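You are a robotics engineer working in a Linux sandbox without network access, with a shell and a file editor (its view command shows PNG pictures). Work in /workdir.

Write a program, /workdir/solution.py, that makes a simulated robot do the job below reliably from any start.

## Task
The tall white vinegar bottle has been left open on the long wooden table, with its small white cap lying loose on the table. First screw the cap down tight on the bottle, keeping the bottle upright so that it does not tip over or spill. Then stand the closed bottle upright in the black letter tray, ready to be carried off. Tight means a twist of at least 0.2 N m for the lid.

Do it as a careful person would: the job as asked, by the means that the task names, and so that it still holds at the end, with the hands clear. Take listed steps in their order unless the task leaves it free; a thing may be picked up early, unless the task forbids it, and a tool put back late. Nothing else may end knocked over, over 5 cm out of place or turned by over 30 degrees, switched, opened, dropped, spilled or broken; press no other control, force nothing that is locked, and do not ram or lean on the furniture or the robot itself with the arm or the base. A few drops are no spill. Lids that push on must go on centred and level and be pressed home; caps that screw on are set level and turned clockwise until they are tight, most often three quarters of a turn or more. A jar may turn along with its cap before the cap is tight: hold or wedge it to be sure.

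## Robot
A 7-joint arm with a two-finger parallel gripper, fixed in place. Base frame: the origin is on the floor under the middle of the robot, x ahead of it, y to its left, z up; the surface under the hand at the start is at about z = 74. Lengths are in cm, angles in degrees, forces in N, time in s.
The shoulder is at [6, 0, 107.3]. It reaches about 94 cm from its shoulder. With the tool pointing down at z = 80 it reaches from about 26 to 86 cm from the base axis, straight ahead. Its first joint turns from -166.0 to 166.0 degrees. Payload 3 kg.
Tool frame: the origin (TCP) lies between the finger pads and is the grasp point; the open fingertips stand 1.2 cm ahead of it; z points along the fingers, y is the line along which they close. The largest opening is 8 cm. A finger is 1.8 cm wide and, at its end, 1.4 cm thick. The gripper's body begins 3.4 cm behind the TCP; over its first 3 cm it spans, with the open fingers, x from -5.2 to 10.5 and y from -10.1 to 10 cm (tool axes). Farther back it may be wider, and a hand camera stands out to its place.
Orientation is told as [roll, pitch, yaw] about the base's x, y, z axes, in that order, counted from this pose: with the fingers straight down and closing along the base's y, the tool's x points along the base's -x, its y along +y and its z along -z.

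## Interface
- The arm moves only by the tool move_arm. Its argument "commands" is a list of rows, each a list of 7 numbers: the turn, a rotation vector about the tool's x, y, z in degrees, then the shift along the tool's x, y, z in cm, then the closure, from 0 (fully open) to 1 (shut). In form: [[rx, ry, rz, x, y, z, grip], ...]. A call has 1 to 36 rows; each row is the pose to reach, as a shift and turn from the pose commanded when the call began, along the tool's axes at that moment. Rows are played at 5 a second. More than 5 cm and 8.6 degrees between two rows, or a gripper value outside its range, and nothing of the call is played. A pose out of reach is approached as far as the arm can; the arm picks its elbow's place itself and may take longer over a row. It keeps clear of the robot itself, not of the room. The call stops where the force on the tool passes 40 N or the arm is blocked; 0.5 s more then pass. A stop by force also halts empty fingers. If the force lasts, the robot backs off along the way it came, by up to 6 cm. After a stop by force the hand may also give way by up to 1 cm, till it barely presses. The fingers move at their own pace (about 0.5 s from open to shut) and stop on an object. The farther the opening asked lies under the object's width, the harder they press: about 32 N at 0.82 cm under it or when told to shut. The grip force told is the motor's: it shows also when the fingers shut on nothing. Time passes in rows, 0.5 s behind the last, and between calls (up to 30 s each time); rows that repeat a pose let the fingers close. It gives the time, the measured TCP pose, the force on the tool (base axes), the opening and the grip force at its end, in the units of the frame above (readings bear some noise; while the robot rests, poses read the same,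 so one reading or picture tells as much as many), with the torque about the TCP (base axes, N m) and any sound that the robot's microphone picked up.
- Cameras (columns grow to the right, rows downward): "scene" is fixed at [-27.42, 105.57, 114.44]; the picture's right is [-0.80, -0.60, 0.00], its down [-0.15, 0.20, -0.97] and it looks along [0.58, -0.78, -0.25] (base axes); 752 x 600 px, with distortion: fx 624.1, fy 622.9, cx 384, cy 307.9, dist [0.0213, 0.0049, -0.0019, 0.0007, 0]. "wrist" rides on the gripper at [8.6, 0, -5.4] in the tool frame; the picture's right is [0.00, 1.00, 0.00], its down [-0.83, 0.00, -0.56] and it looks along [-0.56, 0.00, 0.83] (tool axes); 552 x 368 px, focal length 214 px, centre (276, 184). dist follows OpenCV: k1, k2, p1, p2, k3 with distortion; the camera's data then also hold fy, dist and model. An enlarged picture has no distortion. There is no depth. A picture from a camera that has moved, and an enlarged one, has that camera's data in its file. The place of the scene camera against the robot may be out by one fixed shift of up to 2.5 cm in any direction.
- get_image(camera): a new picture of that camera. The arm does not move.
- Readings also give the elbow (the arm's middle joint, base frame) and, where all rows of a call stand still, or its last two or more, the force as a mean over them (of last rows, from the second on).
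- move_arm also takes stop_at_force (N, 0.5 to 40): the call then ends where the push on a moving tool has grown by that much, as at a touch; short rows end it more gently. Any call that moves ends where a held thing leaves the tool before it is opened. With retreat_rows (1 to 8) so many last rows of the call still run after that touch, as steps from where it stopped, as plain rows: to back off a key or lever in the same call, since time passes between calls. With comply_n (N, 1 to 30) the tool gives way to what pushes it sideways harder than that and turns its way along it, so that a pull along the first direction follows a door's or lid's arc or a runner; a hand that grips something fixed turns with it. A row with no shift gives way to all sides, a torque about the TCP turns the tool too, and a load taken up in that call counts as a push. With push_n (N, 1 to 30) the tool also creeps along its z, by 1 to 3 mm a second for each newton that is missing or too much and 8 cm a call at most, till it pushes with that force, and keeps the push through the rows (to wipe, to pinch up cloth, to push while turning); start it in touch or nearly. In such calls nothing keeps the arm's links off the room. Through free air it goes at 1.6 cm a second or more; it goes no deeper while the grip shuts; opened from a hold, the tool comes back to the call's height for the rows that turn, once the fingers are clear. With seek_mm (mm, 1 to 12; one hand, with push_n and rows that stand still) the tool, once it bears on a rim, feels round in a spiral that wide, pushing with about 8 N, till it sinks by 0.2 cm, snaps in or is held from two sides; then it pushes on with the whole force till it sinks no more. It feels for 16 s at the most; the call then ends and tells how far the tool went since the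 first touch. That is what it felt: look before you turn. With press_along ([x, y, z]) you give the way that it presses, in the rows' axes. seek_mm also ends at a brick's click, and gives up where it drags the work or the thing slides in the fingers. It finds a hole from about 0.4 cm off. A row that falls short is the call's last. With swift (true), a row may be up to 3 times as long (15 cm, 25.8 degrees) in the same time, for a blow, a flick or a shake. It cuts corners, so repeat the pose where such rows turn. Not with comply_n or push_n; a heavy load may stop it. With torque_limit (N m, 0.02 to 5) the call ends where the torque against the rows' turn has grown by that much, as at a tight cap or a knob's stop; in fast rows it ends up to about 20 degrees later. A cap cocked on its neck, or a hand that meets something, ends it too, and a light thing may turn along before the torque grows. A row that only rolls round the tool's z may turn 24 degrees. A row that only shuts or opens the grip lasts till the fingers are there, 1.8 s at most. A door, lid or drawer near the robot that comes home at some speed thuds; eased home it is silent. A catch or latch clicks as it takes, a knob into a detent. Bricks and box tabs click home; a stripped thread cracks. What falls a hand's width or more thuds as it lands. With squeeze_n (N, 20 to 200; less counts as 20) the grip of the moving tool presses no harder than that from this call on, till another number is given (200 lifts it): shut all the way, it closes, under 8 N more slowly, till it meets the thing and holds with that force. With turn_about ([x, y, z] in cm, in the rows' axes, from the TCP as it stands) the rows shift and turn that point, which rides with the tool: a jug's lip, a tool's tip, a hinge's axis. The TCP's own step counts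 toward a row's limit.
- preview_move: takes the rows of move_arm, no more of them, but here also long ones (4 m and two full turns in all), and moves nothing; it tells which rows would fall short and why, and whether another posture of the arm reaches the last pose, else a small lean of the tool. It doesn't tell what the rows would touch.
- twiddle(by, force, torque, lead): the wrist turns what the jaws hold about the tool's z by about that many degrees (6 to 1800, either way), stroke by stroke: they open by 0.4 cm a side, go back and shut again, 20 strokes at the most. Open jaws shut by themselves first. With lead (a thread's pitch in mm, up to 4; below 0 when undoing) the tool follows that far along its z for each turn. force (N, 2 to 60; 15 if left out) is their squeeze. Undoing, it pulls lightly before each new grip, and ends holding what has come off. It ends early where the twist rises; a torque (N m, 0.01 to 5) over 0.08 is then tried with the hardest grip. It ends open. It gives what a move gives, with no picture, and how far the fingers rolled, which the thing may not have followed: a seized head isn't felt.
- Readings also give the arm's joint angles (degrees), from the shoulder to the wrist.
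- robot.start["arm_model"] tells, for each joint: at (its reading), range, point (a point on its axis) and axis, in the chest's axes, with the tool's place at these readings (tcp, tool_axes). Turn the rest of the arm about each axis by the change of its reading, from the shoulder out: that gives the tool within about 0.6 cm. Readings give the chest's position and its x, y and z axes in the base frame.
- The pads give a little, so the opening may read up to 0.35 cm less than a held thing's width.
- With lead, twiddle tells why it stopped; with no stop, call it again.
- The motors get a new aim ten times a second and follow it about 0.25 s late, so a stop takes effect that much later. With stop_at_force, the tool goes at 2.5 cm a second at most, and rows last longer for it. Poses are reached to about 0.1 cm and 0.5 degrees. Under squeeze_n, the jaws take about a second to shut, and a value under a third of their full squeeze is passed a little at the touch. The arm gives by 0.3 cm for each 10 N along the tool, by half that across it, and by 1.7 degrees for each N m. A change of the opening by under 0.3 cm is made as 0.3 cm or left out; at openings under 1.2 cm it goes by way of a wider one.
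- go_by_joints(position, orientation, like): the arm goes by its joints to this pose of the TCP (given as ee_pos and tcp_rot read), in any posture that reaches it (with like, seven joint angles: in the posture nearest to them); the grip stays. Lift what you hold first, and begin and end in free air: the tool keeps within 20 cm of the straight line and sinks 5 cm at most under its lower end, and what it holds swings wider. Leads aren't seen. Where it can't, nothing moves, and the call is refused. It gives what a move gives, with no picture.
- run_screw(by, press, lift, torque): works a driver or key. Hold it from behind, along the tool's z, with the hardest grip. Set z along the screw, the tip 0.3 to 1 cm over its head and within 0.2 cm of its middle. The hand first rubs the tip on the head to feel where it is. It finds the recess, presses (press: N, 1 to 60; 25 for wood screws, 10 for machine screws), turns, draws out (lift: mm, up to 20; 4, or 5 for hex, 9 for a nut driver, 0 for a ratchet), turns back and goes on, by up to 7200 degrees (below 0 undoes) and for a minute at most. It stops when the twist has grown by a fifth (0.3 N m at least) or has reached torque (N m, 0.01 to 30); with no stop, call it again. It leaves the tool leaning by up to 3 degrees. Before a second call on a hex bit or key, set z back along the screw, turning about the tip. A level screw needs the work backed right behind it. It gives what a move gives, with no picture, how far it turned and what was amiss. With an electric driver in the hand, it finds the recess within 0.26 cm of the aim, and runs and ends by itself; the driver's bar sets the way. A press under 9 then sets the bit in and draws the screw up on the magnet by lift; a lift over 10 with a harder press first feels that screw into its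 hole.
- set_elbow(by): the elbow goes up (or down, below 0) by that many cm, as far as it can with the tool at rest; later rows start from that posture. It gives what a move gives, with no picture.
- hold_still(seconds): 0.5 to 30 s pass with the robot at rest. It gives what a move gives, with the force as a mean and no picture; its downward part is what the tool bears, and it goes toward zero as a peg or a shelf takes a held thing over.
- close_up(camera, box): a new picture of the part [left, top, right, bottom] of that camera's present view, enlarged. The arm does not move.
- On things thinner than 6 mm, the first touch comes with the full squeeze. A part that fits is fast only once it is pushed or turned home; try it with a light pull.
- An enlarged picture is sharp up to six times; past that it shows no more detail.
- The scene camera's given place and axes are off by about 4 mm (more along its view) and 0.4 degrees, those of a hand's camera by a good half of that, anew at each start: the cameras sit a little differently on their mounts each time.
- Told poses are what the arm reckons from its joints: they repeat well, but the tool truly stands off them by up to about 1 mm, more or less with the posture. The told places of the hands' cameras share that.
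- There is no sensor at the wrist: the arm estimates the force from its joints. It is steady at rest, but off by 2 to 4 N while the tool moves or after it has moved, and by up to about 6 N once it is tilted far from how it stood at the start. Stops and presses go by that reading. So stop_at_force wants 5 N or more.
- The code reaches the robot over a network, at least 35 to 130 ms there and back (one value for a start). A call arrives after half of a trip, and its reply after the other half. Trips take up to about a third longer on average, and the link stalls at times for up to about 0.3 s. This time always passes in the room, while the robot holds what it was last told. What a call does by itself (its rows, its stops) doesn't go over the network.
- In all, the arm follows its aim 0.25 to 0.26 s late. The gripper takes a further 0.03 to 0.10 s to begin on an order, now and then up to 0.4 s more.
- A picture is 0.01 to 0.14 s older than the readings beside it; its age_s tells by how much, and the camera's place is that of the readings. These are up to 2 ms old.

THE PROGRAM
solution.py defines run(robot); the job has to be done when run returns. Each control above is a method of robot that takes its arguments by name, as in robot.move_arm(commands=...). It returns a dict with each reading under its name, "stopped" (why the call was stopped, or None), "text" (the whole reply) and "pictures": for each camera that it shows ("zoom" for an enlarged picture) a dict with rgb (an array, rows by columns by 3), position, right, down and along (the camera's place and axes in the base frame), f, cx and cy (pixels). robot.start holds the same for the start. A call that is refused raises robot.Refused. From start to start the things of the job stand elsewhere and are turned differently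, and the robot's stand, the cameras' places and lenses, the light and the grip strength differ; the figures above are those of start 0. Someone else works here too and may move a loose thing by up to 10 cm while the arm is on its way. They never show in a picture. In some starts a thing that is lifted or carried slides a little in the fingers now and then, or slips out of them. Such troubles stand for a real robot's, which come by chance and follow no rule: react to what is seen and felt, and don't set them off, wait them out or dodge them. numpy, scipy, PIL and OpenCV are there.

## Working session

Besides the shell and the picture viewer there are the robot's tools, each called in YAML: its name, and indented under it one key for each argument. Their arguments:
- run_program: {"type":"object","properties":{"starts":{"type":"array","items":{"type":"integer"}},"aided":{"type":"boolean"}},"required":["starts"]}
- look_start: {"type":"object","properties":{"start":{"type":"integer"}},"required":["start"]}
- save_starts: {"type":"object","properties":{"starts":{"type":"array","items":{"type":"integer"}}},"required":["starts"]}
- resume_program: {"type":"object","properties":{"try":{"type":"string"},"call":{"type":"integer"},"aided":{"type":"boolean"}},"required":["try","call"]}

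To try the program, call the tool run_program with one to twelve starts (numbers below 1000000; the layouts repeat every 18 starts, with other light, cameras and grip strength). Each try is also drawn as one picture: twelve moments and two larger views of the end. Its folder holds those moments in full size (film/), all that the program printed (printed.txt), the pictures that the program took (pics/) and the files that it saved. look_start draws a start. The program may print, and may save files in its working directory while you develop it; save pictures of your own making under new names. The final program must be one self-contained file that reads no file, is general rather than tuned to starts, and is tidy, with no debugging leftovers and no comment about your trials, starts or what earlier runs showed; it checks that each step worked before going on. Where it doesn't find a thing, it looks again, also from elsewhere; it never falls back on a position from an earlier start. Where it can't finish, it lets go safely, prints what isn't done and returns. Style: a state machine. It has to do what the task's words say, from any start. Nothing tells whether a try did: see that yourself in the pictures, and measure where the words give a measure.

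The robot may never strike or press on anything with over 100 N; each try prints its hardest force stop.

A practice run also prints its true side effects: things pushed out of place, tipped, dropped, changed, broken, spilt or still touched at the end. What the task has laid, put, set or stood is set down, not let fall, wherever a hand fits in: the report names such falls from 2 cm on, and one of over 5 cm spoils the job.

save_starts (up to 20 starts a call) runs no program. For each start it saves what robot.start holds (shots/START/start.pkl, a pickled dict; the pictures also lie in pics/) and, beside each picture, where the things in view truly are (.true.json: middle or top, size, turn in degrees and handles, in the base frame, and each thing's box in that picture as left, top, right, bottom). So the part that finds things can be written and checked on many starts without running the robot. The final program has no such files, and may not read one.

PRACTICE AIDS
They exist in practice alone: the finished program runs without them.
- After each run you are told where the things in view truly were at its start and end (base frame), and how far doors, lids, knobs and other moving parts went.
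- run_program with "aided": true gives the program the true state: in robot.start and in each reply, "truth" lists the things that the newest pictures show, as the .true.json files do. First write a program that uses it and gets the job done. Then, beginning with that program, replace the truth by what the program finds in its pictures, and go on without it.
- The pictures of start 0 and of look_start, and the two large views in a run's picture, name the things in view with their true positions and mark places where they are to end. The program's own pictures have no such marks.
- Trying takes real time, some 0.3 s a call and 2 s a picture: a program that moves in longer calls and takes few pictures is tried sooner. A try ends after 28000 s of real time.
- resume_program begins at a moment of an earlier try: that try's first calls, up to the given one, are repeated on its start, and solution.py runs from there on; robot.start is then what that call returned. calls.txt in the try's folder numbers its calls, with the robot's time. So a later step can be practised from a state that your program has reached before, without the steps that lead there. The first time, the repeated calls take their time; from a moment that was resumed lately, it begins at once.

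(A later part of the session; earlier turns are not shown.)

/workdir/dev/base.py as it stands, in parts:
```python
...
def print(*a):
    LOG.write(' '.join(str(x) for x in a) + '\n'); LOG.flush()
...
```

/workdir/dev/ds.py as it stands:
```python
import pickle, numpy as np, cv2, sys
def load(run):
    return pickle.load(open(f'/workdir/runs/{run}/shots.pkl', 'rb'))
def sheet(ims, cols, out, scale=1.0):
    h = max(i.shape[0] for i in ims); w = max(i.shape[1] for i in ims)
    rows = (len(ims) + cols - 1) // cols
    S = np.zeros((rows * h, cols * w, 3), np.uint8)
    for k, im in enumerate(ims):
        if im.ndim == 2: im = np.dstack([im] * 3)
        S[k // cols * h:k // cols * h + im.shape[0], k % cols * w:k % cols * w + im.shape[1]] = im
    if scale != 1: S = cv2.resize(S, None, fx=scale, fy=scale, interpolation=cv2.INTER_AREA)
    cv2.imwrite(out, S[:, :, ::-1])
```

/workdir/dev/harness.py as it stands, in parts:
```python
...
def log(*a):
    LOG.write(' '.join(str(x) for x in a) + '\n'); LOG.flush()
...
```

```bash
cd /workdir/runs/; for s in 18 19 20 21 22 23 24 25 26 27 28 29; do echo == $s $(grep -c "stop_at_force" 018_start$s/log.txt); grep -E "RES" 018_start$s/log.txt | cut -c1-170; done
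```

```text
== 18 8
RES seated turned None [12.32 34.06 99.68]  B[12.2, 34.0, 86.7] y-57 t0 L[12.3, 34.0, 99.2] y169 t0 T[14.3, 64.5, 77.0] y-45 t0 rel -134
RES run turned 245.0 [ 12.35  34.13 102.83]  B[12.4, 34.2, 86.6] y-73 t0 L[12.4, 34.2, 98.9] y-92 t0 T[14.3, 64.5, 77.0] y-45 t0 rel -19
RES tight idle -0.017 sd 0.053 loaded 0.296 sd 0.093 n 12 diff 0.312 turned 270.0 [ 12.43  34.16 102.43]  B[12.3, 34.2, 86.6] y-161 t0 L[12.3, 34.2, 98.8] y155 t0 T[14.3,
== 19 10
RES seated turned None [29.63 35.95 99.68]  B[29.4, 35.8, 86.7] y109 t0 L[29.4, 35.8, 99.2] y139 t0 T[17.6, 74.9, 77.0] y-45 t0 rel 30
RES run turned 246.0 [ 29.59  35.83 102.79]  B[29.9, 36.1, 86.6] y95 t0 L[29.9, 36.1, 98.9] y-121 t0 T[17.6, 74.9, 77.0] y-45 t0 rel 144
RES tight idle -0.025 sd 0.066 loaded 0.224 sd 0.074 n 12 diff 0.249 turned 269.0 [ 29.9   36.1  102.36]  B[29.8, 36.3, 86.6] y6 t0 L[29.8, 36.3, 98.8] y127 t0 T[17.6, 74
== 20 11
RES seated turned None [27.53 37.04 99.94]  B[27.5, 37.0, 86.7] y-75 t0 L[27.5, 37.1, 99.2] y140 t0 T[25.0, 81.6, 77.0] y-43 t0 rel -145
RES run turned 245.0 [ 27.5   37.1  103.18]  B[27.3, 37.0, 86.6] y-90 t0 L[27.3, 37.0, 98.9] y-120 t0 T[25.0, 81.6, 77.0] y-43 t0 rel -30
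RES tight idle 0.052 sd 0.070 loaded 0.258 sd 0.079 n 12 diff 0.207 turned 271.0 [ 27.51  36.99 102.44]  B[27.2, 37.2, 86.6] y180 t0 L[27.2, 37.2, 98.8] y124 t0 T[25.0, 8
== 21 9
RES seated turned None [27.63 30.48 99.82]  B[27.7, 30.5, 86.7] y-51 t0 L[27.7, 30.5, 99.2] y134 t0 T[33.9, 77.3, 77.0] y-51 t0 rel -175
RES run turned 246.0 [ 27.64  30.45 103.01]  B[27.5, 30.7, 86.6] y-65 t0 L[27.5, 30.7, 98.9] y-126 t0 T[33.9, 77.3, 77.0] y-51 t0 rel -61
RES tight idle -0.119 sd 0.044 loaded 0.173 sd 0.105 n 12 diff 0.292 turned 270.0 [ 27.58  30.62 102.39]  B[27.5, 30.7, 86.6] y-151 t0 L[27.5, 30.7, 98.8] y124 t0 T[33.9,
== 22 11
RES seated turned None [28.43 31.13 99.84]  B[28.4, 31.1, 86.6] y149 t0 L[28.4, 31.1, 99.1] y144 t0 T[32.5, 77.8, 77.0] y-36 t0 rel -5
RES run turned 248.0 [ 28.44  31.09 103.02]  B[28.5, 31.2, 86.6] y137 t0 L[28.5, 31.2, 98.9] y-116 t0 T[32.5, 77.8, 77.0] y-36 t0 rel 107
RES tight idle 0.101 sd 0.053 loaded 0.307 sd 0.058 n 12 diff 0.207 turned 270.0 [ 28.43  31.18 102.41]  B[28.3, 31.4, 86.6] y44 t0 L[28.3, 31.4, 98.8] y129 t0 T[32.5, 77
== 23 11
RES seated turned None [64.07  3.15 99.74]  B[64.0, 3.2, 86.7] y51 t0 L[64.0, 3.2, 99.2] y95 t0 T[22.6, 65.7, 77.0] y-45 t0 rel 44
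RES run turned 244.0 [ 64.11   3.12 103.05]  B[64.3, 3.1, 86.6] y36 t0 L[64.3, 3.1, 98.9] y-164 t0 T[22.6, 65.7, 77.0] y-45 t0 rel 160
RES tight idle -0.066 sd 0.131 loaded 0.190 sd 0.071 n 12 diff 0.256 turned 270.0 [ 64.57   2.92 102.36]  B[64.5, 3.2, 86.6] y-53 t0 L[64.5, 3.2, 98.8] y81 t0 T[22.6, 65.
== 24 11
RES seated turned None [30.19 34.95 99.71]  B[30.2, 35.0, 86.6] y57 t0 L[30.2, 35.0, 99.1] y141 t0 T[25.6, 80.5, 77.0] y-45 t0 rel 84
RES run turned 247.0 [ 30.23  34.93 102.83]  B[30.3, 35.0, 86.6] y44 t0 L[30.3, 35.0, 98.9] y-119 t0 T[25.6, 80.5, 77.0] y-45 t0 rel -163
RES tight idle -0.004 sd 0.064 loaded 0.267 sd 0.071 n 12 diff 0.271 turned 270.0 [ 30.23  34.95 102.45]  B[30.1, 35.1, 86.6] y-48 t0 L[30.1, 35.1, 98.8] y126 t0 T[25.6, 
== 25 11
RES seated turned None [ 70.79   9.91 100.01]  B[70.8, 9.9, 86.7] y-79 t0 L[70.8, 9.9, 99.2] y99 t0 T[36.1, 79.2, 77.0] y-45 t0 rel 178
RES run turned 247.0 [ 70.68   9.94 103.31]  B[70.7, 10.2, 86.6] y-91 t0 L[70.7, 10.2, 98.9] y-160 t0 T[36.1, 79.2, 77.0] y-45 t0 rel -69
RES tight idle 0.090 sd 0.065 loaded 0.344 sd 0.065 n 12 diff 0.254 turned 270.0 [ 70.84  10.18 102.28]  B[70.8, 10.3, 86.6] y180 t0 L[70.8, 10.3, 98.8] y88 t0 T[36.1, 79
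== 26 11
RES seated turned None [ 32.71  40.87 100.3 ]  B[32.7, 40.9, 86.6] y-48 t0 L[32.7, 40.9, 99.1] y139 t0 T[27.6, 78.4, 77.0] y-45 t0 rel -173
RES run turned 248.0 [ 32.66  40.95 103.41]  B[32.6, 40.9, 86.6] y-60 t0 L[32.6, 40.9, 98.9] y-121 t0 T[27.6, 78.4, 77.0] y-45 t0 rel -61
RES tight idle -0.069 sd 0.076 loaded 0.262 sd 0.057 n 12 diff 0.331 turned 270.0 [ 32.65  40.97 102.43]  B[32.4, 41.1, 86.6] y-150 t0 L[32.4, 41.1, 98.8] y127 t0 T[27.6,
== 27 8
RES seated turned None [ 18.14  33.48 100.36]  B[18.1, 33.3, 86.7] y37 t0 L[18.1, 33.3, 99.2] y152 t0 T[16.6, 73.9, 77.0] y-45 t0 rel 115
RES run turned 245.0 [ 18.08  33.51 103.49]  B[18.3, 33.7, 86.6] y22 t0 L[18.3, 33.7, 98.9] y-108 t0 T[16.6, 73.9, 77.0] y-45 t0 rel -130
RES tight idle 0.049 sd 0.078 loaded 0.347 sd 0.065 n 12 diff 0.298 turned 269.0 [ 18.33  33.69 102.44]  B[18.3, 33.8, 86.6] y-67 t0 L[18.3, 33.8, 98.8] y139 t0 T[16.6, 7
== 28 11
RES seated turned None [56.86  6.98 99.99]  B[56.8, 7.0, 86.7] y145 t0 L[56.8, 7.0, 99.2] y91 t0 T[25.4, 75.6, 77.0] y-45 t0 rel -54
RES run turned 248.0 [ 56.88   6.94 103.19]  B[56.9, 6.8, 86.6] y132 t0 L[56.9, 6.8, 98.9] y-170 t0 T[25.4, 75.6, 77.0] y-45 t0 rel 58
RES tight idle 0.039 sd 0.051 loaded 0.400 sd 0.060 n 12 diff 0.361 turned 271.0 [ 57.01   6.75 102.41]  B[57.2, 7.0, 86.6] y42 t0 L[57.2, 7.0, 98.8] y77 t0 T[25.4, 75.6,
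== 29 18
RES seated turned None [28.02 29.71 99.99]  B[28.1, 29.7, 86.7] y-133 t0 L[28.1, 29.7, 99.2] y144 t0 T[28.5, 71.6, 77.0] y-45 t0 rel -83
RES run turned 247.0 [ 28.06  29.64 103.24]  B[28.0, 29.7, 86.6] y-146 t0 L[28.0, 29.7, 98.9] y-116 t0 T[28.5, 71.6, 77.0] y-45 t0 rel 30
RES tight idle 0.045 sd 0.068 loaded 0.302 sd 0.073 n 12 diff 0.257 turned 269.0 [ 28.02  29.76 102.36]  B[28.0, 29.9, 86.6] y124 t0 L[28.0, 29.9, 98.8] y132 t0 T[28.5, 7
```

```bash
cd /workdir/dev; cat > ev.py <<'E'
import sys,re,glob,numpy as np
from ds import load
for d in sorted(glob.glob(f'/workdir/runs/{sys.argv[1]}_start*')):
    run=d.split('/')[-1]; S=load(run); out=[]; prev={}
    for s in S:
        T={t['name']:t for t in s['truth'] or []}
        p=np.array(s['last']['ee_pos'])
        for k in ('white vinegar bottle','lid','outgoing tray','letter','contract'):
            if k in T and k not in('letter',):
                c=np.array(T[k]['centre'])
                if k in prev and np.linalg.norm(c-prev[k])>1.0 and s['state'] not in('carry','seat_cap','verify'): out.append(f"{s['n']}:{s['state']}:{k[-6:]} {prev[k]}->{c}")
                prev[k]=c
        if 'lid' in T and s['state'] in('seat_cap','carry') : out.append(f"{s['state'][0]}{p[2]-T['lid']['centre'][2]:.1f}t{T['lid']['tilt']}")
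    L=open(d+'/log.txt').read()
    seat=L[L.find('STATE seat_cap'):L.find('STATE run_down')]
    print(run,'touches',seat.count('stop_at_force'),' '.join(out))
E
python ev.py 018
```

```text
018_start18 touches 2 s0.5t0 s0.5t1 39:run_down:lid [ 12.4  34.  105.2]->[12.3 34.  99.2] c-0.4t0 c-0.4t0 c-0.4t0
018_start19 touches 5 s0.5t0 s0.6t0 41:run_down:lid [ 29.3  35.8 105.1]->[29.4 35.8 99.2] c-0.5t0 c-0.5t0 c-0.5t1
018_start20 touches 2 34:find_cap:bottle [36.8 23.3 86.6]->[27.4 37.1 86.6] s0.8t0 s0.8t0 54:run_down:lid [ 27.5  37.1 105.2]->[27.5 37.1 99.2] c-0.2t0 c-0.2t0 c-0.2t0
018_start21 touches 3 s0.7t0 s0.6t1 43:run_down:lid [ 27.7  30.5 105.1]->[27.7 30.5 99.2] c-0.2t0 c-0.2t1 c-0.2t1
018_start22 touches 2 40:find_cap:bottle [31.5 21.7 86.6]->[28.4 31.1 86.6] s0.6t0 s0.7t0 60:run_down:lid [ 28.3  31.1 105.1]->[28.4 31.1 99.1] c-0.3t0 c-0.3t0 c-0.2t0
018_start23 touches 2 34:find_cap:bottle [48.2  6.4 86.6]->[64.   3.2 86.6] s0.5t0 s0.5t0 58:run_down:lid [ 63.9   3.4 105.1]->[64.   3.2 99.2] c-0.5t1 c-0.3t0 c-0.4t1
018_start24 touches 2 42:find_cap:bottle [36.6 22.4 86.6]->[30.2 35.  86.6] s0.6t0 s0.6t0 64:run_down:lid [ 30.3  34.9 105.2]->[30.2 35.  99.1] c-0.3t0 c-0.4t0 c-0.4t0
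018_start25 touches 2 48:find_cap:bottle [68.4 27.6 86.6]->[70.8  9.9 86.6] s0.9t0 s0.9t0 74:run_down:lid [ 70.9   9.9 105.1]->[70.8  9.9 99.2] c-0.1t0 c-0.1t0 c-0.2t1
018_start26 touches 2 39:find_cap:bottle [36.2 36.3 86.6]->[32.6 40.9 86.6] s1.2t0 s1.2t0 59:run_down:lid [ 32.5  40.9 104.5]->[32.7 40.9 99.1] c1.0t1 c1.0t1 c1.0t1
018_start27 touches 2 s1.2t0 s1.2t0 39:run_down:lid [ 17.9  33.4 104.7]->[18.1 33.3 99.2] c-0.3t0 c-0.3t1 c-0.3t0
018_start28 touches 2 39:find_cap:bottle [43.3 19.6 86.6]->[56.8  6.9 86.6] s0.7t0 s0.6t0 58:run_down:lid [ 56.7   6.9 105.1]->[56.8  7.  99.2] c-0.4t0 c-0.4t1 c-0.4t0
018_start29 touches 12 s0.8t0 s0.9t0 60:run_down:lid [ 28.1  29.8 105.1]->[28.1 29.7 99.2] c-0.2t0 c-0.1t0 c-0.2t1
```

```bash
cd /workdir/runs/; sed -n '/STATE pick_cap/,/STATE run_down/p' 018_start29/log.txt | cut -c1-175; echo; sed -n '/STATE seat_cap/,/STATE run_down/p' 018_start19/log.txt | cut -c1-175;  echo; sed -n '/STATE lift_bottle/,$p' 018_start26/log.txt | cut -c1-175
```

```text
STATE pick_cap
  17 t=30.9 n=10  p=[59.54, 23.53, 106.43] r=[0.2, -0.1, 23.7] F=[1.8, -0.5, 0.1] Mz=-0.03 o=6.5 g=0.0 q7=-2.4 
  18 close_up  B[28.1, 29.8, 86.6] y-133 t0 L[53.7, 21.2, 74.8] y-45 t0 T[28.5, 71.6, 77.0] y-45 t0 rel 88
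  19 t=32.9 n=7  p=[59.83, 23.72, 90.7] r=[0.0, 0.3, 23.7] F=[0.7, 0.0, 0.5] Mz=0.03 o=6.5 g=0.0 q7=-7.8 
  20 close_up  B[28.1, 29.8, 86.6] y-133 t0 L[53.7, 21.2, 74.8] y-45 t0 T[28.5, 71.6, 77.0] y-45 t0 rel 88
  21 t=34.6 n=5  p=[59.71, 23.84, 82.24] r=[-0.2, -0.1, 23.7] F=[0.5, -1.1, -0.5] Mz=0.04 o=6.5 g=0.1 q7=-11.9 
  22 close_up  B[28.1, 29.8, 86.6] y-133 t0 L[53.7, 21.2, 74.8] y-45 t0 T[28.5, 71.6, 77.0] y-45 t0 rel 88
  23 t=36.0 n=4  p=[53.81, 21.25, 77.85] r=[0.2, 0.1, 23.7] F=[1.3, -0.4, 0.4] Mz=0.08 o=6.5 g=0.0 q7=-15.1 
  24 t=37.6 n=5  p=[53.84, 21.26, 75.59] r=[-0.2, -0.1, 23.7] F=[0.8, -0.2, 0.2] Mz=0.12 o=6.5 g=0.0 q7=-15.9 
  25 t=39.0 n=3  p=[53.84, 21.26, 75.6] r=[-0.2, -0.1, 23.7] F=[0.7, -0.1, 0.2] Mz=0.12 o=3.46 g=38.2 q7=-15.9 
  26 t=40.5 n=5  p=[53.83, 21.24, 79.63] r=[0.2, 0.1, 23.7] F=[0.4, -1.3, 0.0] Mz=-0.08 o=3.46 g=38.1 q7=-13.7 
  END pick_cap -> seat_cap bottle [27.99 29.39] cap [53.81 21.29] tray [28.25 70.68 45.2 ] table 74.11 
STATE seat_cap
  27 t=43.3 n=11  p=[53.77, 21.26, 105.46] r=[0.2, 0.1, 23.7] F=[0.2, -0.4, 1.0] Mz=-0.02 o=3.46 g=38.0 q7=1.3 
  28 t=47.8 n=20  p=[40.77, 27.77, 108.34] r=[-0.1, 0.3, 118.5] F=[1.4, -0.2, -0.9] Mz=0.01 o=3.46 g=37.5 q7=-72.0 
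  29 t=52.4 n=20  p=[28.01, 29.38, 111.38] r=[0.0, 0.1, -146.9] F=[0.8, 0.0, 0.2] Mz=-0.08 o=3.46 g=37.7 q7=-144.0 
  30 close_up  B[28.1, 29.8, 86.6] y-133 t0 L[28.1, 29.4, 110.6] y144 t0 T[28.5, 71.6, 77.0] y-45 t0 rel -83
  31 t=53.8 n=4  p=[27.95, 29.79, 105.95] r=[0.0, 0.1, -147.0] F=[0.6, 0.3, 2.1] Mz=0.14 o=3.46 g=37.7 q7=-143.8 
  32 close_up  B[28.1, 29.8, 86.6] y-133 t0 L[28.1, 29.8, 105.1] y144 t0 T[28.5, 71.6, 77.0] y-45 t0 rel -83
  33 t=55.9 n=7  p=[28.04, 29.81, 102.23] r=[0.0, 0.1, -147.0] F=[1.2, 0.2, 0.2] Mz=0.22 o=3.46 g=37.6 q7=-144.1 
  34 t=57.9 n=13 {'stop_at_force': 6} p=[28.07, 29.85, 100.92] r=[0.0, 0.1, -147.0] F=[1.1, -0.3, 1.7] Mz=0.22 o=3.46 g=37.8 q7=-144.3 stopped in row 7: the force on the tool 
  35 t=59.0 n=8 {'stop_at_force': 6} p=[28.07, 29.85, 100.92] r=[0.0, 0.1, -147.0] F=[0.3, -0.5, 3.1] Mz=0.19 o=3.46 g=38.1 q7=-144.3 stopped in row 3: the force on the tool c
  36 t=60.0 n=2  p=[28.06, 29.81, 101.31] r=[0.0, 0.1, -147.0] F=[0.5, 0.4, 0.5] Mz=-0.12 o=3.46 g=37.7 q7=-144.3 
  37 t=61.1 n=3  p=[28.16, 29.78, 101.23] r=[0.2, -0.4, -147.0] F=[0.4, 0.4, 0.1] Mz=-0.03 o=3.46 g=37.8 q7=-144.5 
  38 t=62.3 n=9 {'stop_at_force': 6} p=[28.18, 29.83, 100.92] r=[0.2, -0.4, -147.0] F=[1.3, 0.5, 1.3] Mz=-0.02 o=3.46 g=37.1 q7=-144.6 stopped in row 3: the force on the tool 
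  39 t=63.4 n=8 {'stop_at_force': 6} p=[28.19, 29.85, 100.92] r=[0.2, -0.4, -147.0] F=[1.0, 0.0, 2.2] Mz=-0.08 o=3.46 g=37.8 q7=-144.6 stopped in row 3: the force on the tool 
  40 t=64.4 n=2  p=[28.17, 29.81, 101.31] r=[0.2, -0.4, -147.0] F=[0.5, 0.3, 0.2] Mz=-0.17 o=3.46 g=38.0 q7=-144.6 
  41 t=65.5 n=3  p=[28.09, 29.84, 101.21] r=[0.0, 0.1, -146.9] F=[1.1, 0.1, 0.7] Mz=0.0 o=3.46 g=37.9 q7=-144.4 
  42 t=66.7 n=3  p=[28.16, 29.93, 101.23] r=[0.0, 0.1, -147.0] F=[1.2, 0.2, 0.8] Mz=0.05 o=3.46 g=37.6 q7=-144.5 
  43 t=67.9 n=3  p=[28.15, 29.85, 101.24] r=[0.0, 0.1, -147.0] F=[1.6, -0.2, 1.1] Mz=0.1 o=3.46 g=37.8 q7=-144.5 
  44 t=69.0 n=3  p=[28.03, 29.88, 101.23] r=[0.0, 0.1, -147.0] F=[1.8, -0.4, 1.1] Mz=0.12 o=3.46 g=37.8 q7=-144.4 
  45 t=70.3 n=9 {'stop_at_force': 6} p=[28.05, 29.91, 100.93] r=[0.0, 0.1, -147.0] F=[0.8, -0.5, 1.5] Mz=0.14 o=3.46 g=37.5 q7=-144.4 stopped in row 4: the force on the tool c
  46 t=71.4 n=8 {'stop_at_force': 6} p=[28.05, 29.9, 100.93] r=[0.0, 0.1, -147.0] F=[1.3, -0.7, 1.8] Mz=0.17 o=3.46 g=38.0 q7=-144.5 stopped in row 3: the force on the tool ch
  47 t=72.4 n=2  p=[28.05, 29.88, 101.27] r=[-0.4, -0.2, -147.0] F=[0.8, -0.4, -0.7] Mz=-0.08 o=3.46 g=37.8 q7=-144.9 
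  48 t=73.5 n=3  p=[28.03, 29.91, 101.27] r=[0.0, 0.0, -146.9] F=[0.7, -0.4, -0.4] Mz=-0.04 o=3.46 g=37.8 q7=-144.4 
  49 t=74.9 n=9 {'stop_at_force': 6} p=[28.06, 29.95, 100.94] r=[0.0, 0.1, -147.0] F=[1.3, 0.3, 0.6] Mz=0.23 o=3.46 g=37.5 q7=-144.5 stopped in row 4: the force on the tool ch
  50 t=75.9 n=8 {'stop_at_force': 6} p=[28.07, 29.96, 100.94] r=[0.0, 0.1, -147.0] F=[1.0, -0.3, 1.3] Mz=0.06 o=3.46 g=37.7 q7=-144.6 stopped in row 2: the force on the tool c
  51 t=76.8 n=2  p=[28.05, 29.92, 101.28] r=[0.0, 0.0, -147.0] F=[1.3, -0.1, -0.4] Mz=0.08 o=3.46 g=37.8 q7=-144.5 
  52 t=78.0 n=3  p=[27.96, 29.81, 101.28] r=[0.0, 0.1, -147.0] F=[1.8, 0.2, 0.0] Mz=0.01 o=3.46 g=38.1 q7=-144.5 
  53 t=79.3 n=9 {'stop_at_force': 6} p=[28.0, 29.85, 100.91] r=[0.0, 0.1, -147.0] F=[1.2, 0.2, 0.8] Mz=0.03 o=3.46 g=37.9 q7=-144.5 stopped in row 4: the force on the tool cha
  54 t=80.4 n=8 {'stop_at_force': 6} p=[28.0, 29.82, 100.91] r=[0.0, 0.0, -147.0] F=[1.2, -0.7, 1.1] Mz=-0.03 o=3.46 g=38.1 q7=-144.6 stopped in row 3: the force on the tool c
  55 t=81.4 n=2  p=[27.98, 29.79, 101.33] r=[0.0, 0.0, -147.0] F=[1.1, -0.8, 0.7] Mz=-0.03 o=3.46 g=37.9 q7=-144.5 
  56 t=82.5 n=3  p=[27.92, 29.73, 101.23] r=[0.0, 0.1, -147.0] F=[1.0, -0.4, 0.7] Mz=0.06 o=3.46 g=38.4 q7=-144.5 
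  57 t=83.7 n=3  p=[28.0, 29.68, 101.21] r=[0.0, 0.1, -147.0] F=[1.1, -0.6, 0.8] Mz=0.1 o=3.46 g=38.2 q7=-144.6 
  58 t=85.7 n=9 {'stop_at_force': 6} p=[28.01, 29.7, 99.99] r=[0.0, 0.1, -147.0] F=[0.1, -1.7, 1.5] Mz=0.22 o=3.46 g=37.7 q7=-144.8 stopped in row 7: the force on the tool cha
  59 t=86.7 n=4 {'stop_at_force': 6} p=[28.02, 29.71, 99.99] r=[0.0, 0.1, -147.0] F=[0.1, -1.5, 1.4] Mz=0.17 o=3.46 g=38.0 q7=-144.8 stopped in row 2: the force on the tool ch
  END seat_cap -> run_down bottle [28.07 29.8 ] cap [53.81 21.29] tray [28.25 70.68 45.2 ] table 74.11 
STATE run_down

STATE seat_cap
  27 t=45.5 n=11  p=[43.13, 24.68, 105.16] r=[0.0, 0.3, 33.5] F=[0.2, -1.2, -0.4] Mz=-0.09 o=3.46 g=24.7 q7=6.9 
  28 t=50.1 n=20  p=[36.74, 31.08, 108.2] r=[-0.2, 0.3, 125.2] F=[0.4, -0.1, -0.3] Mz=-0.07 o=3.46 g=25.7 q7=-69.1 
  29 t=54.7 n=20  p=[29.43, 36.08, 111.11] r=[0.0, -0.1, -142.9] F=[0.2, 0.3, -0.5] Mz=-0.01 o=3.46 g=25.0 q7=-145.7 
  30 close_up  B[29.5, 35.9, 86.6] y109 t0 L[29.3, 35.9, 110.6] y139 t0 T[17.6, 74.9, 77.0] y-45 t0 rel 30
  31 t=56.1 n=4  p=[29.54, 35.95, 105.65] r=[0.0, -0.1, -142.9] F=[0.2, -0.5, -0.1] Mz=-0.02 o=3.46 g=25.3 q7=-145.9 
  32 close_up  B[29.5, 35.9, 86.6] y109 t0 L[29.3, 35.8, 105.1] y139 t0 T[17.6, 74.9, 77.0] y-45 t0 rel 30
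  33 t=58.2 n=7  p=[29.57, 35.94, 101.95] r=[0.0, -0.1, -142.9] F=[-0.5, -0.5, 0.4] Mz=-0.08 o=3.46 g=25.1 q7=-146.8 
  34 t=60.4 n=13 {'stop_at_force': 6} p=[29.53, 35.98, 100.63] r=[0.0, -0.1, -142.9] F=[-0.4, -1.4, 0.7] Mz=-0.13 o=3.46 g=25.1 q7=-147.2 stopped in row 8: the force on the to
  35 t=61.4 n=8 {'stop_at_force': 6} p=[29.54, 35.99, 100.63] r=[0.0, -0.1, -142.9] F=[0.4, -1.5, 1.5] Mz=-0.12 o=3.46 g=25.0 q7=-147.3 stopped in row 3: the force on the tool
  36 t=62.4 n=2  p=[29.53, 35.96, 101.02] r=[0.0, -0.1, -142.9] F=[-0.6, -1.5, 0.1] Mz=-0.14 o=3.46 g=25.1 q7=-147.2 
  37 t=63.5 n=3  p=[29.66, 35.9, 100.93] r=[0.0, -0.1, -142.9] F=[-0.9, 0.1, 0.2] Mz=-0.19 o=3.46 g=24.9 q7=-147.4 
  38 t=65.0 n=9 {'stop_at_force': 6} p=[29.66, 35.93, 100.59] r=[-0.4, 0.7, -142.9] F=[-0.4, -0.1, 0.1] Mz=-0.04 o=3.46 g=25.9 q7=-147.3 stopped in row 4: the force on the too
  39 t=66.9 n=8 {'stop_at_force': 6} p=[29.64, 36.0, 99.68] r=[0.0, 0.0, -142.9] F=[0.4, -0.2, 1.2] Mz=0.04 o=3.46 g=24.7 q7=-148.0 stopped in row 7: the force on the tool cha
  40 t=68.0 n=4 {'stop_at_force': 6} p=[29.63, 35.95, 99.68] r=[-0.1, 0.0, -142.9] F=[0.9, 1.4, 1.4] Mz=0.0 o=3.46 g=25.3 q7=-148.0 stopped in row 3: the force on the tool cha
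  END seat_cap -> run_down bottle [29.51 35.89] cap [43.05 24.68] tray [17.33 74.73 45.44] table 73.84 
STATE run_down

STATE lift_bottle
  106 t=163.5 n=3  p=[32.65, 40.97, 102.42] r=[0.0, 0.1, -26.1] F=[0.6, -0.5, 0.3] Mz=-0.01 o=6.51 g=0.1 q7=78.6 
  107 t=164.7 n=3  p=[32.65, 40.96, 105.27] r=[0.0, 0.1, -26.1] F=[0.6, -0.2, -1.1] Mz=-0.02 o=6.51 g=0.1 q7=77.6 
  108 t=169.6 n=22  p=[22.06, 57.85, 123.87] r=[-0.1, 20.2, 74.5] F=[-0.2, -0.2, 2.2] Mz=-0.09 o=6.51 g=0.1 q7=9.8 
  109 get_image  B[32.4, 41.1, 86.6] y-150 t0 L[32.4, 41.1, 98.8] y127 t0 T[27.6, 78.4, 77.0] y-45 t0 rel -83
  110 t=173.2 n=12  p=[32.5, 41.03, 105.55] r=[-0.1, -20.1, 57.1] F=[0.5, -0.1, 0.9] Mz=0.05 o=6.51 g=0.1 q7=-13.6 
  111 close_up  B[32.4, 41.1, 86.6] y-150 t0 L[32.4, 41.1, 98.8] y127 t0 T[27.6, 78.4, 77.0] y-45 t0 rel -83
  112 t=174.5 n=3  p=[32.36, 40.95, 101.55] r=[-0.2, -20.0, 57.1] F=[0.0, -1.1, 0.3] Mz=-0.07 o=6.51 g=0.1 q7=-12.9 
  113 t=176.3 n=6  p=[32.48, 40.85, 98.51] r=[0.4, -19.8, 56.9] F=[-0.4, -0.4, -0.8] Mz=-0.12 o=6.51 g=0.1 q7=-12.5 
  114 t=177.4 n=3  p=[32.48, 40.96, 98.51] r=[-0.1, -20.0, 57.1] F=[-0.5, -1.0, -0.9] Mz=-0.23 o=6.51 g=0.0 q7=-11.6 
  115 t=178.6 n=3  p=[32.36, 40.87, 98.52] r=[-0.1, -20.0, 57.1] F=[0.3, -0.8, -1.1] Mz=-0.17 o=6.51 g=0.1 q7=-11.7 
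  116 t=179.8 n=3  p=[32.49, 40.96, 98.38] r=[-0.1, -20.0, 57.1] F=[1.0, -1.1, -0.5] Mz=-0.16 o=6.51 g=0.1 q7=-11.5 
  117 t=181.2 n=3  p=[32.49, 40.92, 98.39] r=[0.2, -20.3, 56.8] F=[0.5, -0.5, -0.4] Mz=-0.21 o=3.55 g=40.6 q7=-12.1 
  118 t=183.1 n=7  p=[32.46, 40.95, 100.42] r=[0.2, -20.2, 56.9] F=[-0.3, -1.4, -9.8] Mz=-0.13 o=3.44 g=41.1 q7=-13.1 
  END lift_bottle -> carry bottle [32.44 40.9 ] cap [46.73 28.19] tray [27.69 78.38 45.2 ] table 73.93 0.8984120185739302
STATE carry
  119 t=185.3 n=8  p=[27.34, 48.39, 100.41] r=[0.0, -20.2, 66.5] F=[1.3, -1.9, -9.3] Mz=0.02 o=3.44 g=40.6 q7=-7.7 
  120 get_image  B[27.4, 48.2, 87.2] y-140 t1 L[27.2, 48.3, 99.4] y137 t1 T[27.6, 78.4, 77.0] y-45 t0 rel -83
  121 t=188.5 n=13  p=[16.82, 58.91, 102.53] r=[-0.1, -20.2, 79.6] F=[0.2, 0.0, -10.0] Mz=0.0 o=3.44 g=41.4 q7=5.9 
  122 get_image  B[16.9, 58.8, 89.3] y-127 t1 L[16.7, 58.8, 101.5] y150 t1 T[27.6, 78.4, 77.0] y-45 t0 rel -83
  123 t=192.6 n=17  p=[27.72, 77.01, 102.58] r=[-0.1, -20.4, 74.3] F=[0.5, 0.0, -10.6] Mz=0.12 o=3.44 g=41.1 q7=14.3 
  124 get_image  B[27.7, 76.9, 89.3] y-132 t1 L[27.6, 76.9, 101.6] y145 t1 T[27.6, 78.4, 77.0] y-45 t0 rel -83
  END carry -> set_down bottle [32.44 40.9 ] cap [46.73 28.19] tray [27.69 78.38 45.2 ] table 73.93 0.8984120185739302
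STATE set_down
  125 t=195.6 n=19 {'stop_at_force': 6} p=[27.77, 76.94, 100.33] r=[0.0, -20.4, 74.3] F=[0.4, 1.9, -6.5] Mz=0.11 o=3.44 g=41.2 q7=14.9 stopped in row 12: the force on the tool
  126 t=196.8 n=10 {'stop_at_force': 6} p=[27.73, 76.96, 100.32] r=[0.0, -20.4, 74.3] F=[0.2, 1.4, -5.8] Mz=0.14 o=3.44 g=41.3 q7=14.8 stopped in row 3: the force on the tool 
  127 t=198.2 n=3  p=[27.73, 76.96, 100.31] r=[0.0, -20.4, 74.3] F=[0.4, 1.1, -1.2] Mz=0.13 o=6.45 g=0.1 q7=14.8 
  128 t=201.1 n=12 {'stop_at_force': 7} p=[27.75, 76.94, 103.78] r=[0.0, -20.4, 74.3] F=[1.2, -0.6, -2.3] Mz=-0.06 o=6.45 g=0.0 q7=13.7 
  END set_down -> verify bottle [27.73 76.96] cap [46.73 28.19] tray [27.69 78.38 45.2 ] table 73.93 0.8984120185739302
STATE verify
  129 t=202.3 n=3  p=[27.76, 76.94, 105.29] r=[0.0, -20.4, 74.3] F=[1.7, 0.5, -3.2] Mz=0.11 o=6.45 g=0.0 q7=13.2 
  130 t=203.5 n=3  p=[27.65, 76.98, 105.95] r=[0.0, -19.9, 74.3] F=[2.2, -0.9, -2.4] Mz=-0.07 o=6.45 g=0.1 q7=12.9 
  131 close_up  B[27.9, 76.8, 87.0] y-132 t0 L[27.9, 76.8, 99.2] y145 t0 T[27.6, 78.4, 77.0] y-45 t0 rel -83
  132 t=206.6 n=12  p=[22.51, 57.72, 123.97] r=[0.0, 19.9, 73.8] F=[0.0, 1.4, -0.1] Mz=-0.06 o=6.45 g=0.0 q7=8.7 
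  133 get_image  B[27.9, 76.8, 87.0] y-132 t0 L[27.9, 76.8, 99.2] y145 t0 T[27.6, 78.4, 77.0] y-45 t0 rel -83
  134 t=209.7 n=10  p=[16.45, 36.59, 124.06] r=[0.0, 20.2, 73.9] F=[0.6, 1.2, -0.4] Mz=-0.12 o=6.45 g=0.1 q7=-10.0 
  135 get_image  B[27.9, 76.8, 87.0] y-132 t0 T[27.6, 78.4, 77.0] y-45 t0
  136 t=213.4 n=8  p=[0.03, 37.5, 123.93] r=[0.1, 20.1, 99.2] F=[1.4, 1.6, -0.3] Mz=-0.16 o=6.45 g=0.0 q7=-6.2 
  137 get_image  B[27.9, 76.8, 87.0] y-132 t0 T[27.6, 78.4, 77.0] y-45 t0
  138 t=217.4 n=14  p=[30.91, 28.66, 123.93] r=[0.0, 20.0, 49.0] F=[0.1, 0.5, 0.2] Mz=-0.13 o=6.45 g=0.0 q7=0.9 
  139 get_image  B[27.9, 76.8, 87.0] y-132 t0 T[27.6, 78.4, 77.0] y-45 t0
  140 t=220.3 n=8  p=[40.74, 15.38, 123.9] r=[0.3, 19.9, 24.2] F=[1.3, 1.4, 0.9] Mz=-0.01 o=6.45 g=0.1 q7=4.4 
  141 get_image  B[27.9, 76.8, 87.0] y-132 t0 T[27.6, 78.4, 77.0] y-45 t0
  142 t=225.4 n=20  p=[20.87, 52.01, 123.78] r=[-0.1, 20.4, 73.7] F=[2.2, -0.8, 1.2] Mz=-0.06 o=6.45 g=0.1 q7=1.9 
  143 get_image  B[27.9, 76.8, 87.0] y-132 t0 L[27.9, 76.8, 99.2] y145 t0 T[27.6, 78.4, 77.0] y-45 t0 rel -83
  144 t=228.7 n=10  p=[-2.46, 53.26, 123.95] r=[0.0, 20.0, 99.2] F=[0.8, -0.2, 0.2] Mz=-0.2 o=6.45 g=0.0 q7=2.5 
  145 get_image  B[27.9, 76.8, 87.0] y-132 t0 T[27.6, 78.4, 77.0] y-45 t0
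  146 t=233.6 n=19  p=[41.41, 40.75, 123.94] r=[0.3, 19.9, 49.2] F=[0.7, -0.2, 1.8] Mz=-0.15 o=6.45 g=0.1 q7=-0.4 
  147 get_image  B[27.9, 76.8, 87.0] y-132 t0 T[27.6, 78.4, 77.0] y-45 t0
  148 t=236.9 n=10  p=[55.35, 21.93, 123.93] r=[-0.1, 20.1, 24.2] F=[-0.1, 1.2, 0.7] Mz=-0.16 o=6.45 g=0.0 q7=-1.8 
  149 get_image  B[27.9, 76.8, 87.0] y-132 t0 T[27.6, 78.4, 77.0] y-45 t0
  END verify -> done bottle [27.81 77.05] cap [46.73 28.19] tray [27.48 78.52 45.14] table 73.93 0.9904338518778483
```

```bash
cd /workdir/dev; cat > ev2.py <<'E'
import sys,glob,json,numpy as np
from ds import load
for d in sorted(glob.glob(f'/workdir/runs/{sys.argv[1]}_start*')):
    run=d.split('/')[-1]; k=int(run.split('start')[1])%18; S=load(run)
    T0=[]
    for f in glob.glob(f'../shots/{k}/pics/*.true.json'):
        j=json.load(open(f)); T0+= j if isinstance(j,list) else j.get('things',j)
    seen={}
    for s in S:
        for t in s['truth'] or []:
            if t['name'] in('lid','white vinegar bottle') and s['state'] not in('survey','measure'): continue
            seen.setdefault(t['name'],set()).add(tuple(np.round(t['centre'][:2]).astype(int).tolist()))
    print(run,{n[-7:]:sorted(v) for n,v in seen.items()},'| t0',sorted({(t['name'][-4:],*np.round(t['centre'][:2]).astype(int).tolist()) for t in T0}))
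E
python ev2.py 018 | cut -c1-600
cat > v6.py <<'E'
from ds import *
exec(open('see.py').read())
np.set_printoptions(precision=2, suppress=True, linewidth=200)
ims=[]
for st in (18,19,20,25,26,28):
    S=load(f'018_start{st}')
    for s in [s for s in S if s['state']=='carry'][:2]+[s for s in S if s['state']=='verify'][:2]:
        ims.append(s['pic']['rgb'])
sheet(ims,4,'v1.png',0.8)
E
python v6.py
```

```text
018_start18 {' bottle': [(12, 34)], 'ng tray': [(14, 64)], 'letter': [(29, 45), (39, 55)], 'ontract': [(55, 27)], 'ciation': [(79, 3)]} | t0 [('lid', 43, 18), ('ract', 55, 27), ('tray', 14, 64), ('ttle', 12, 34)]
018_start19 {' bottle': [(30, 36)], 'ng tray': [(18, 75)], 'lid': [(43, 25)], 'letter': [(32, 55), (43, 65)], 'ontract': [(59, 37)], 'ciation': [(83, 13)]} | t0 [('tray', 18, 75), ('ttle', 30, 36)]
018_start20 {' bottle': [(37, 23)], 'ng tray': [(25, 82)], 'lid': [(47, 28)], 'ontract': [(70, 40)], 'letter': [(44, 58), (54, 68)]} | t0 [('tray', 25, 82), ('ttle', 37, 23)]
018_start21 {' bottle': [(28, 30)], 'ng tray': [(34, 77)], 'lid': [(54, 21)], 'letter': [(50, 51), (61, 61)], 'ontract': [(77, 33)], 'ciation': [(101, 9)], ' button': [(65, 101)]} | t0 [('tray', 34, 77), ('ttle', 28, 30)]
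018_start22 {' bottle': [(32, 22)], 'ng tray': [(32, 78)], 'lid': [(43, 18)], 'letter': [(41, 46), (51, 56)], 'ontract': [(67, 28)], ' button': [(60, 92)], 'printer': [(60, 97)], 'ter lid': [(64, 100)]} | t0 [('tray', 32, 78), ('ttle', 32, 22)]
018_start23 {' bottle': [(48, 6)], 'ng tray': [(23, 66)], 'lid': [(50, 18)], 'ontract': [(64, 28)], 'letter': [(37, 46), (48, 56)], 'ciation': [(88, 4)]} | t0 [('tray', 23, 66), ('ttle', 48, 6)]
018_start24 {' bottle': [(37, 22)], 'ng tray': [(26, 80)], 'lid': [(50, 25)], 'ontract': [(67, 43)], 'ciation': [(91, 19)], 'letter': [(40, 61), (51, 71)]} | t0 [('lid', 50, 25), ('tray', 26, 80), ('ttle', 37, 22)]
018_start25 {' bottle': [(68, 28)], 'ng tray': [(36, 79)], 'lid': [(54, 21)], 'ontract': [(77, 42)], 'letter': [(51, 59), (61, 70)], 'ciation': [(101, 18)], ' button': [(65, 101)]} | t0 [('tray', 36, 79), ('ttle', 68, 28)]
018_start26 {' bottle': [(36, 36)], 'ng tray': [(28, 78)], 'lid': [(47, 28)], 'letter': [(42, 59), (53, 69)], 'ontract': [(69, 41)], 'ciation': [(93, 17)]} | t0 [('tray', 28, 78), ('ttle', 36, 36)]
018_start27 {' bottle': [(18, 34)], 'ng tray': [(17, 74)], 'letter': [(31, 54), (42, 64)], 'lid': [(43, 25)], 'ontract': [(58, 36)], 'ciation': [(82, 12)]} | t0 [('tray', 17, 74), ('ttle', 18, 34)]
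018_start28 {' bottle': [(43, 20)], 'ng tray': [(25, 76)], 'lid': [(50, 25)], 'ontract': [(66, 38)], 'letter': [(40, 56), (50, 66)], 'ciation': [(90, 14)]} | t0 [('tray', 25, 76), ('ttle', 43, 20)]
018_start29 {' bottle': [(28, 30)], 'ng tray': [(28, 72)], 'lid': [(54, 21)], 'letter': [(43, 52), (54, 62)], 'ontract': [(70, 34)], 'ciation': [(94, 10)]} | t0 [('tray', 28, 72), ('ttle', 28, 30)]
```

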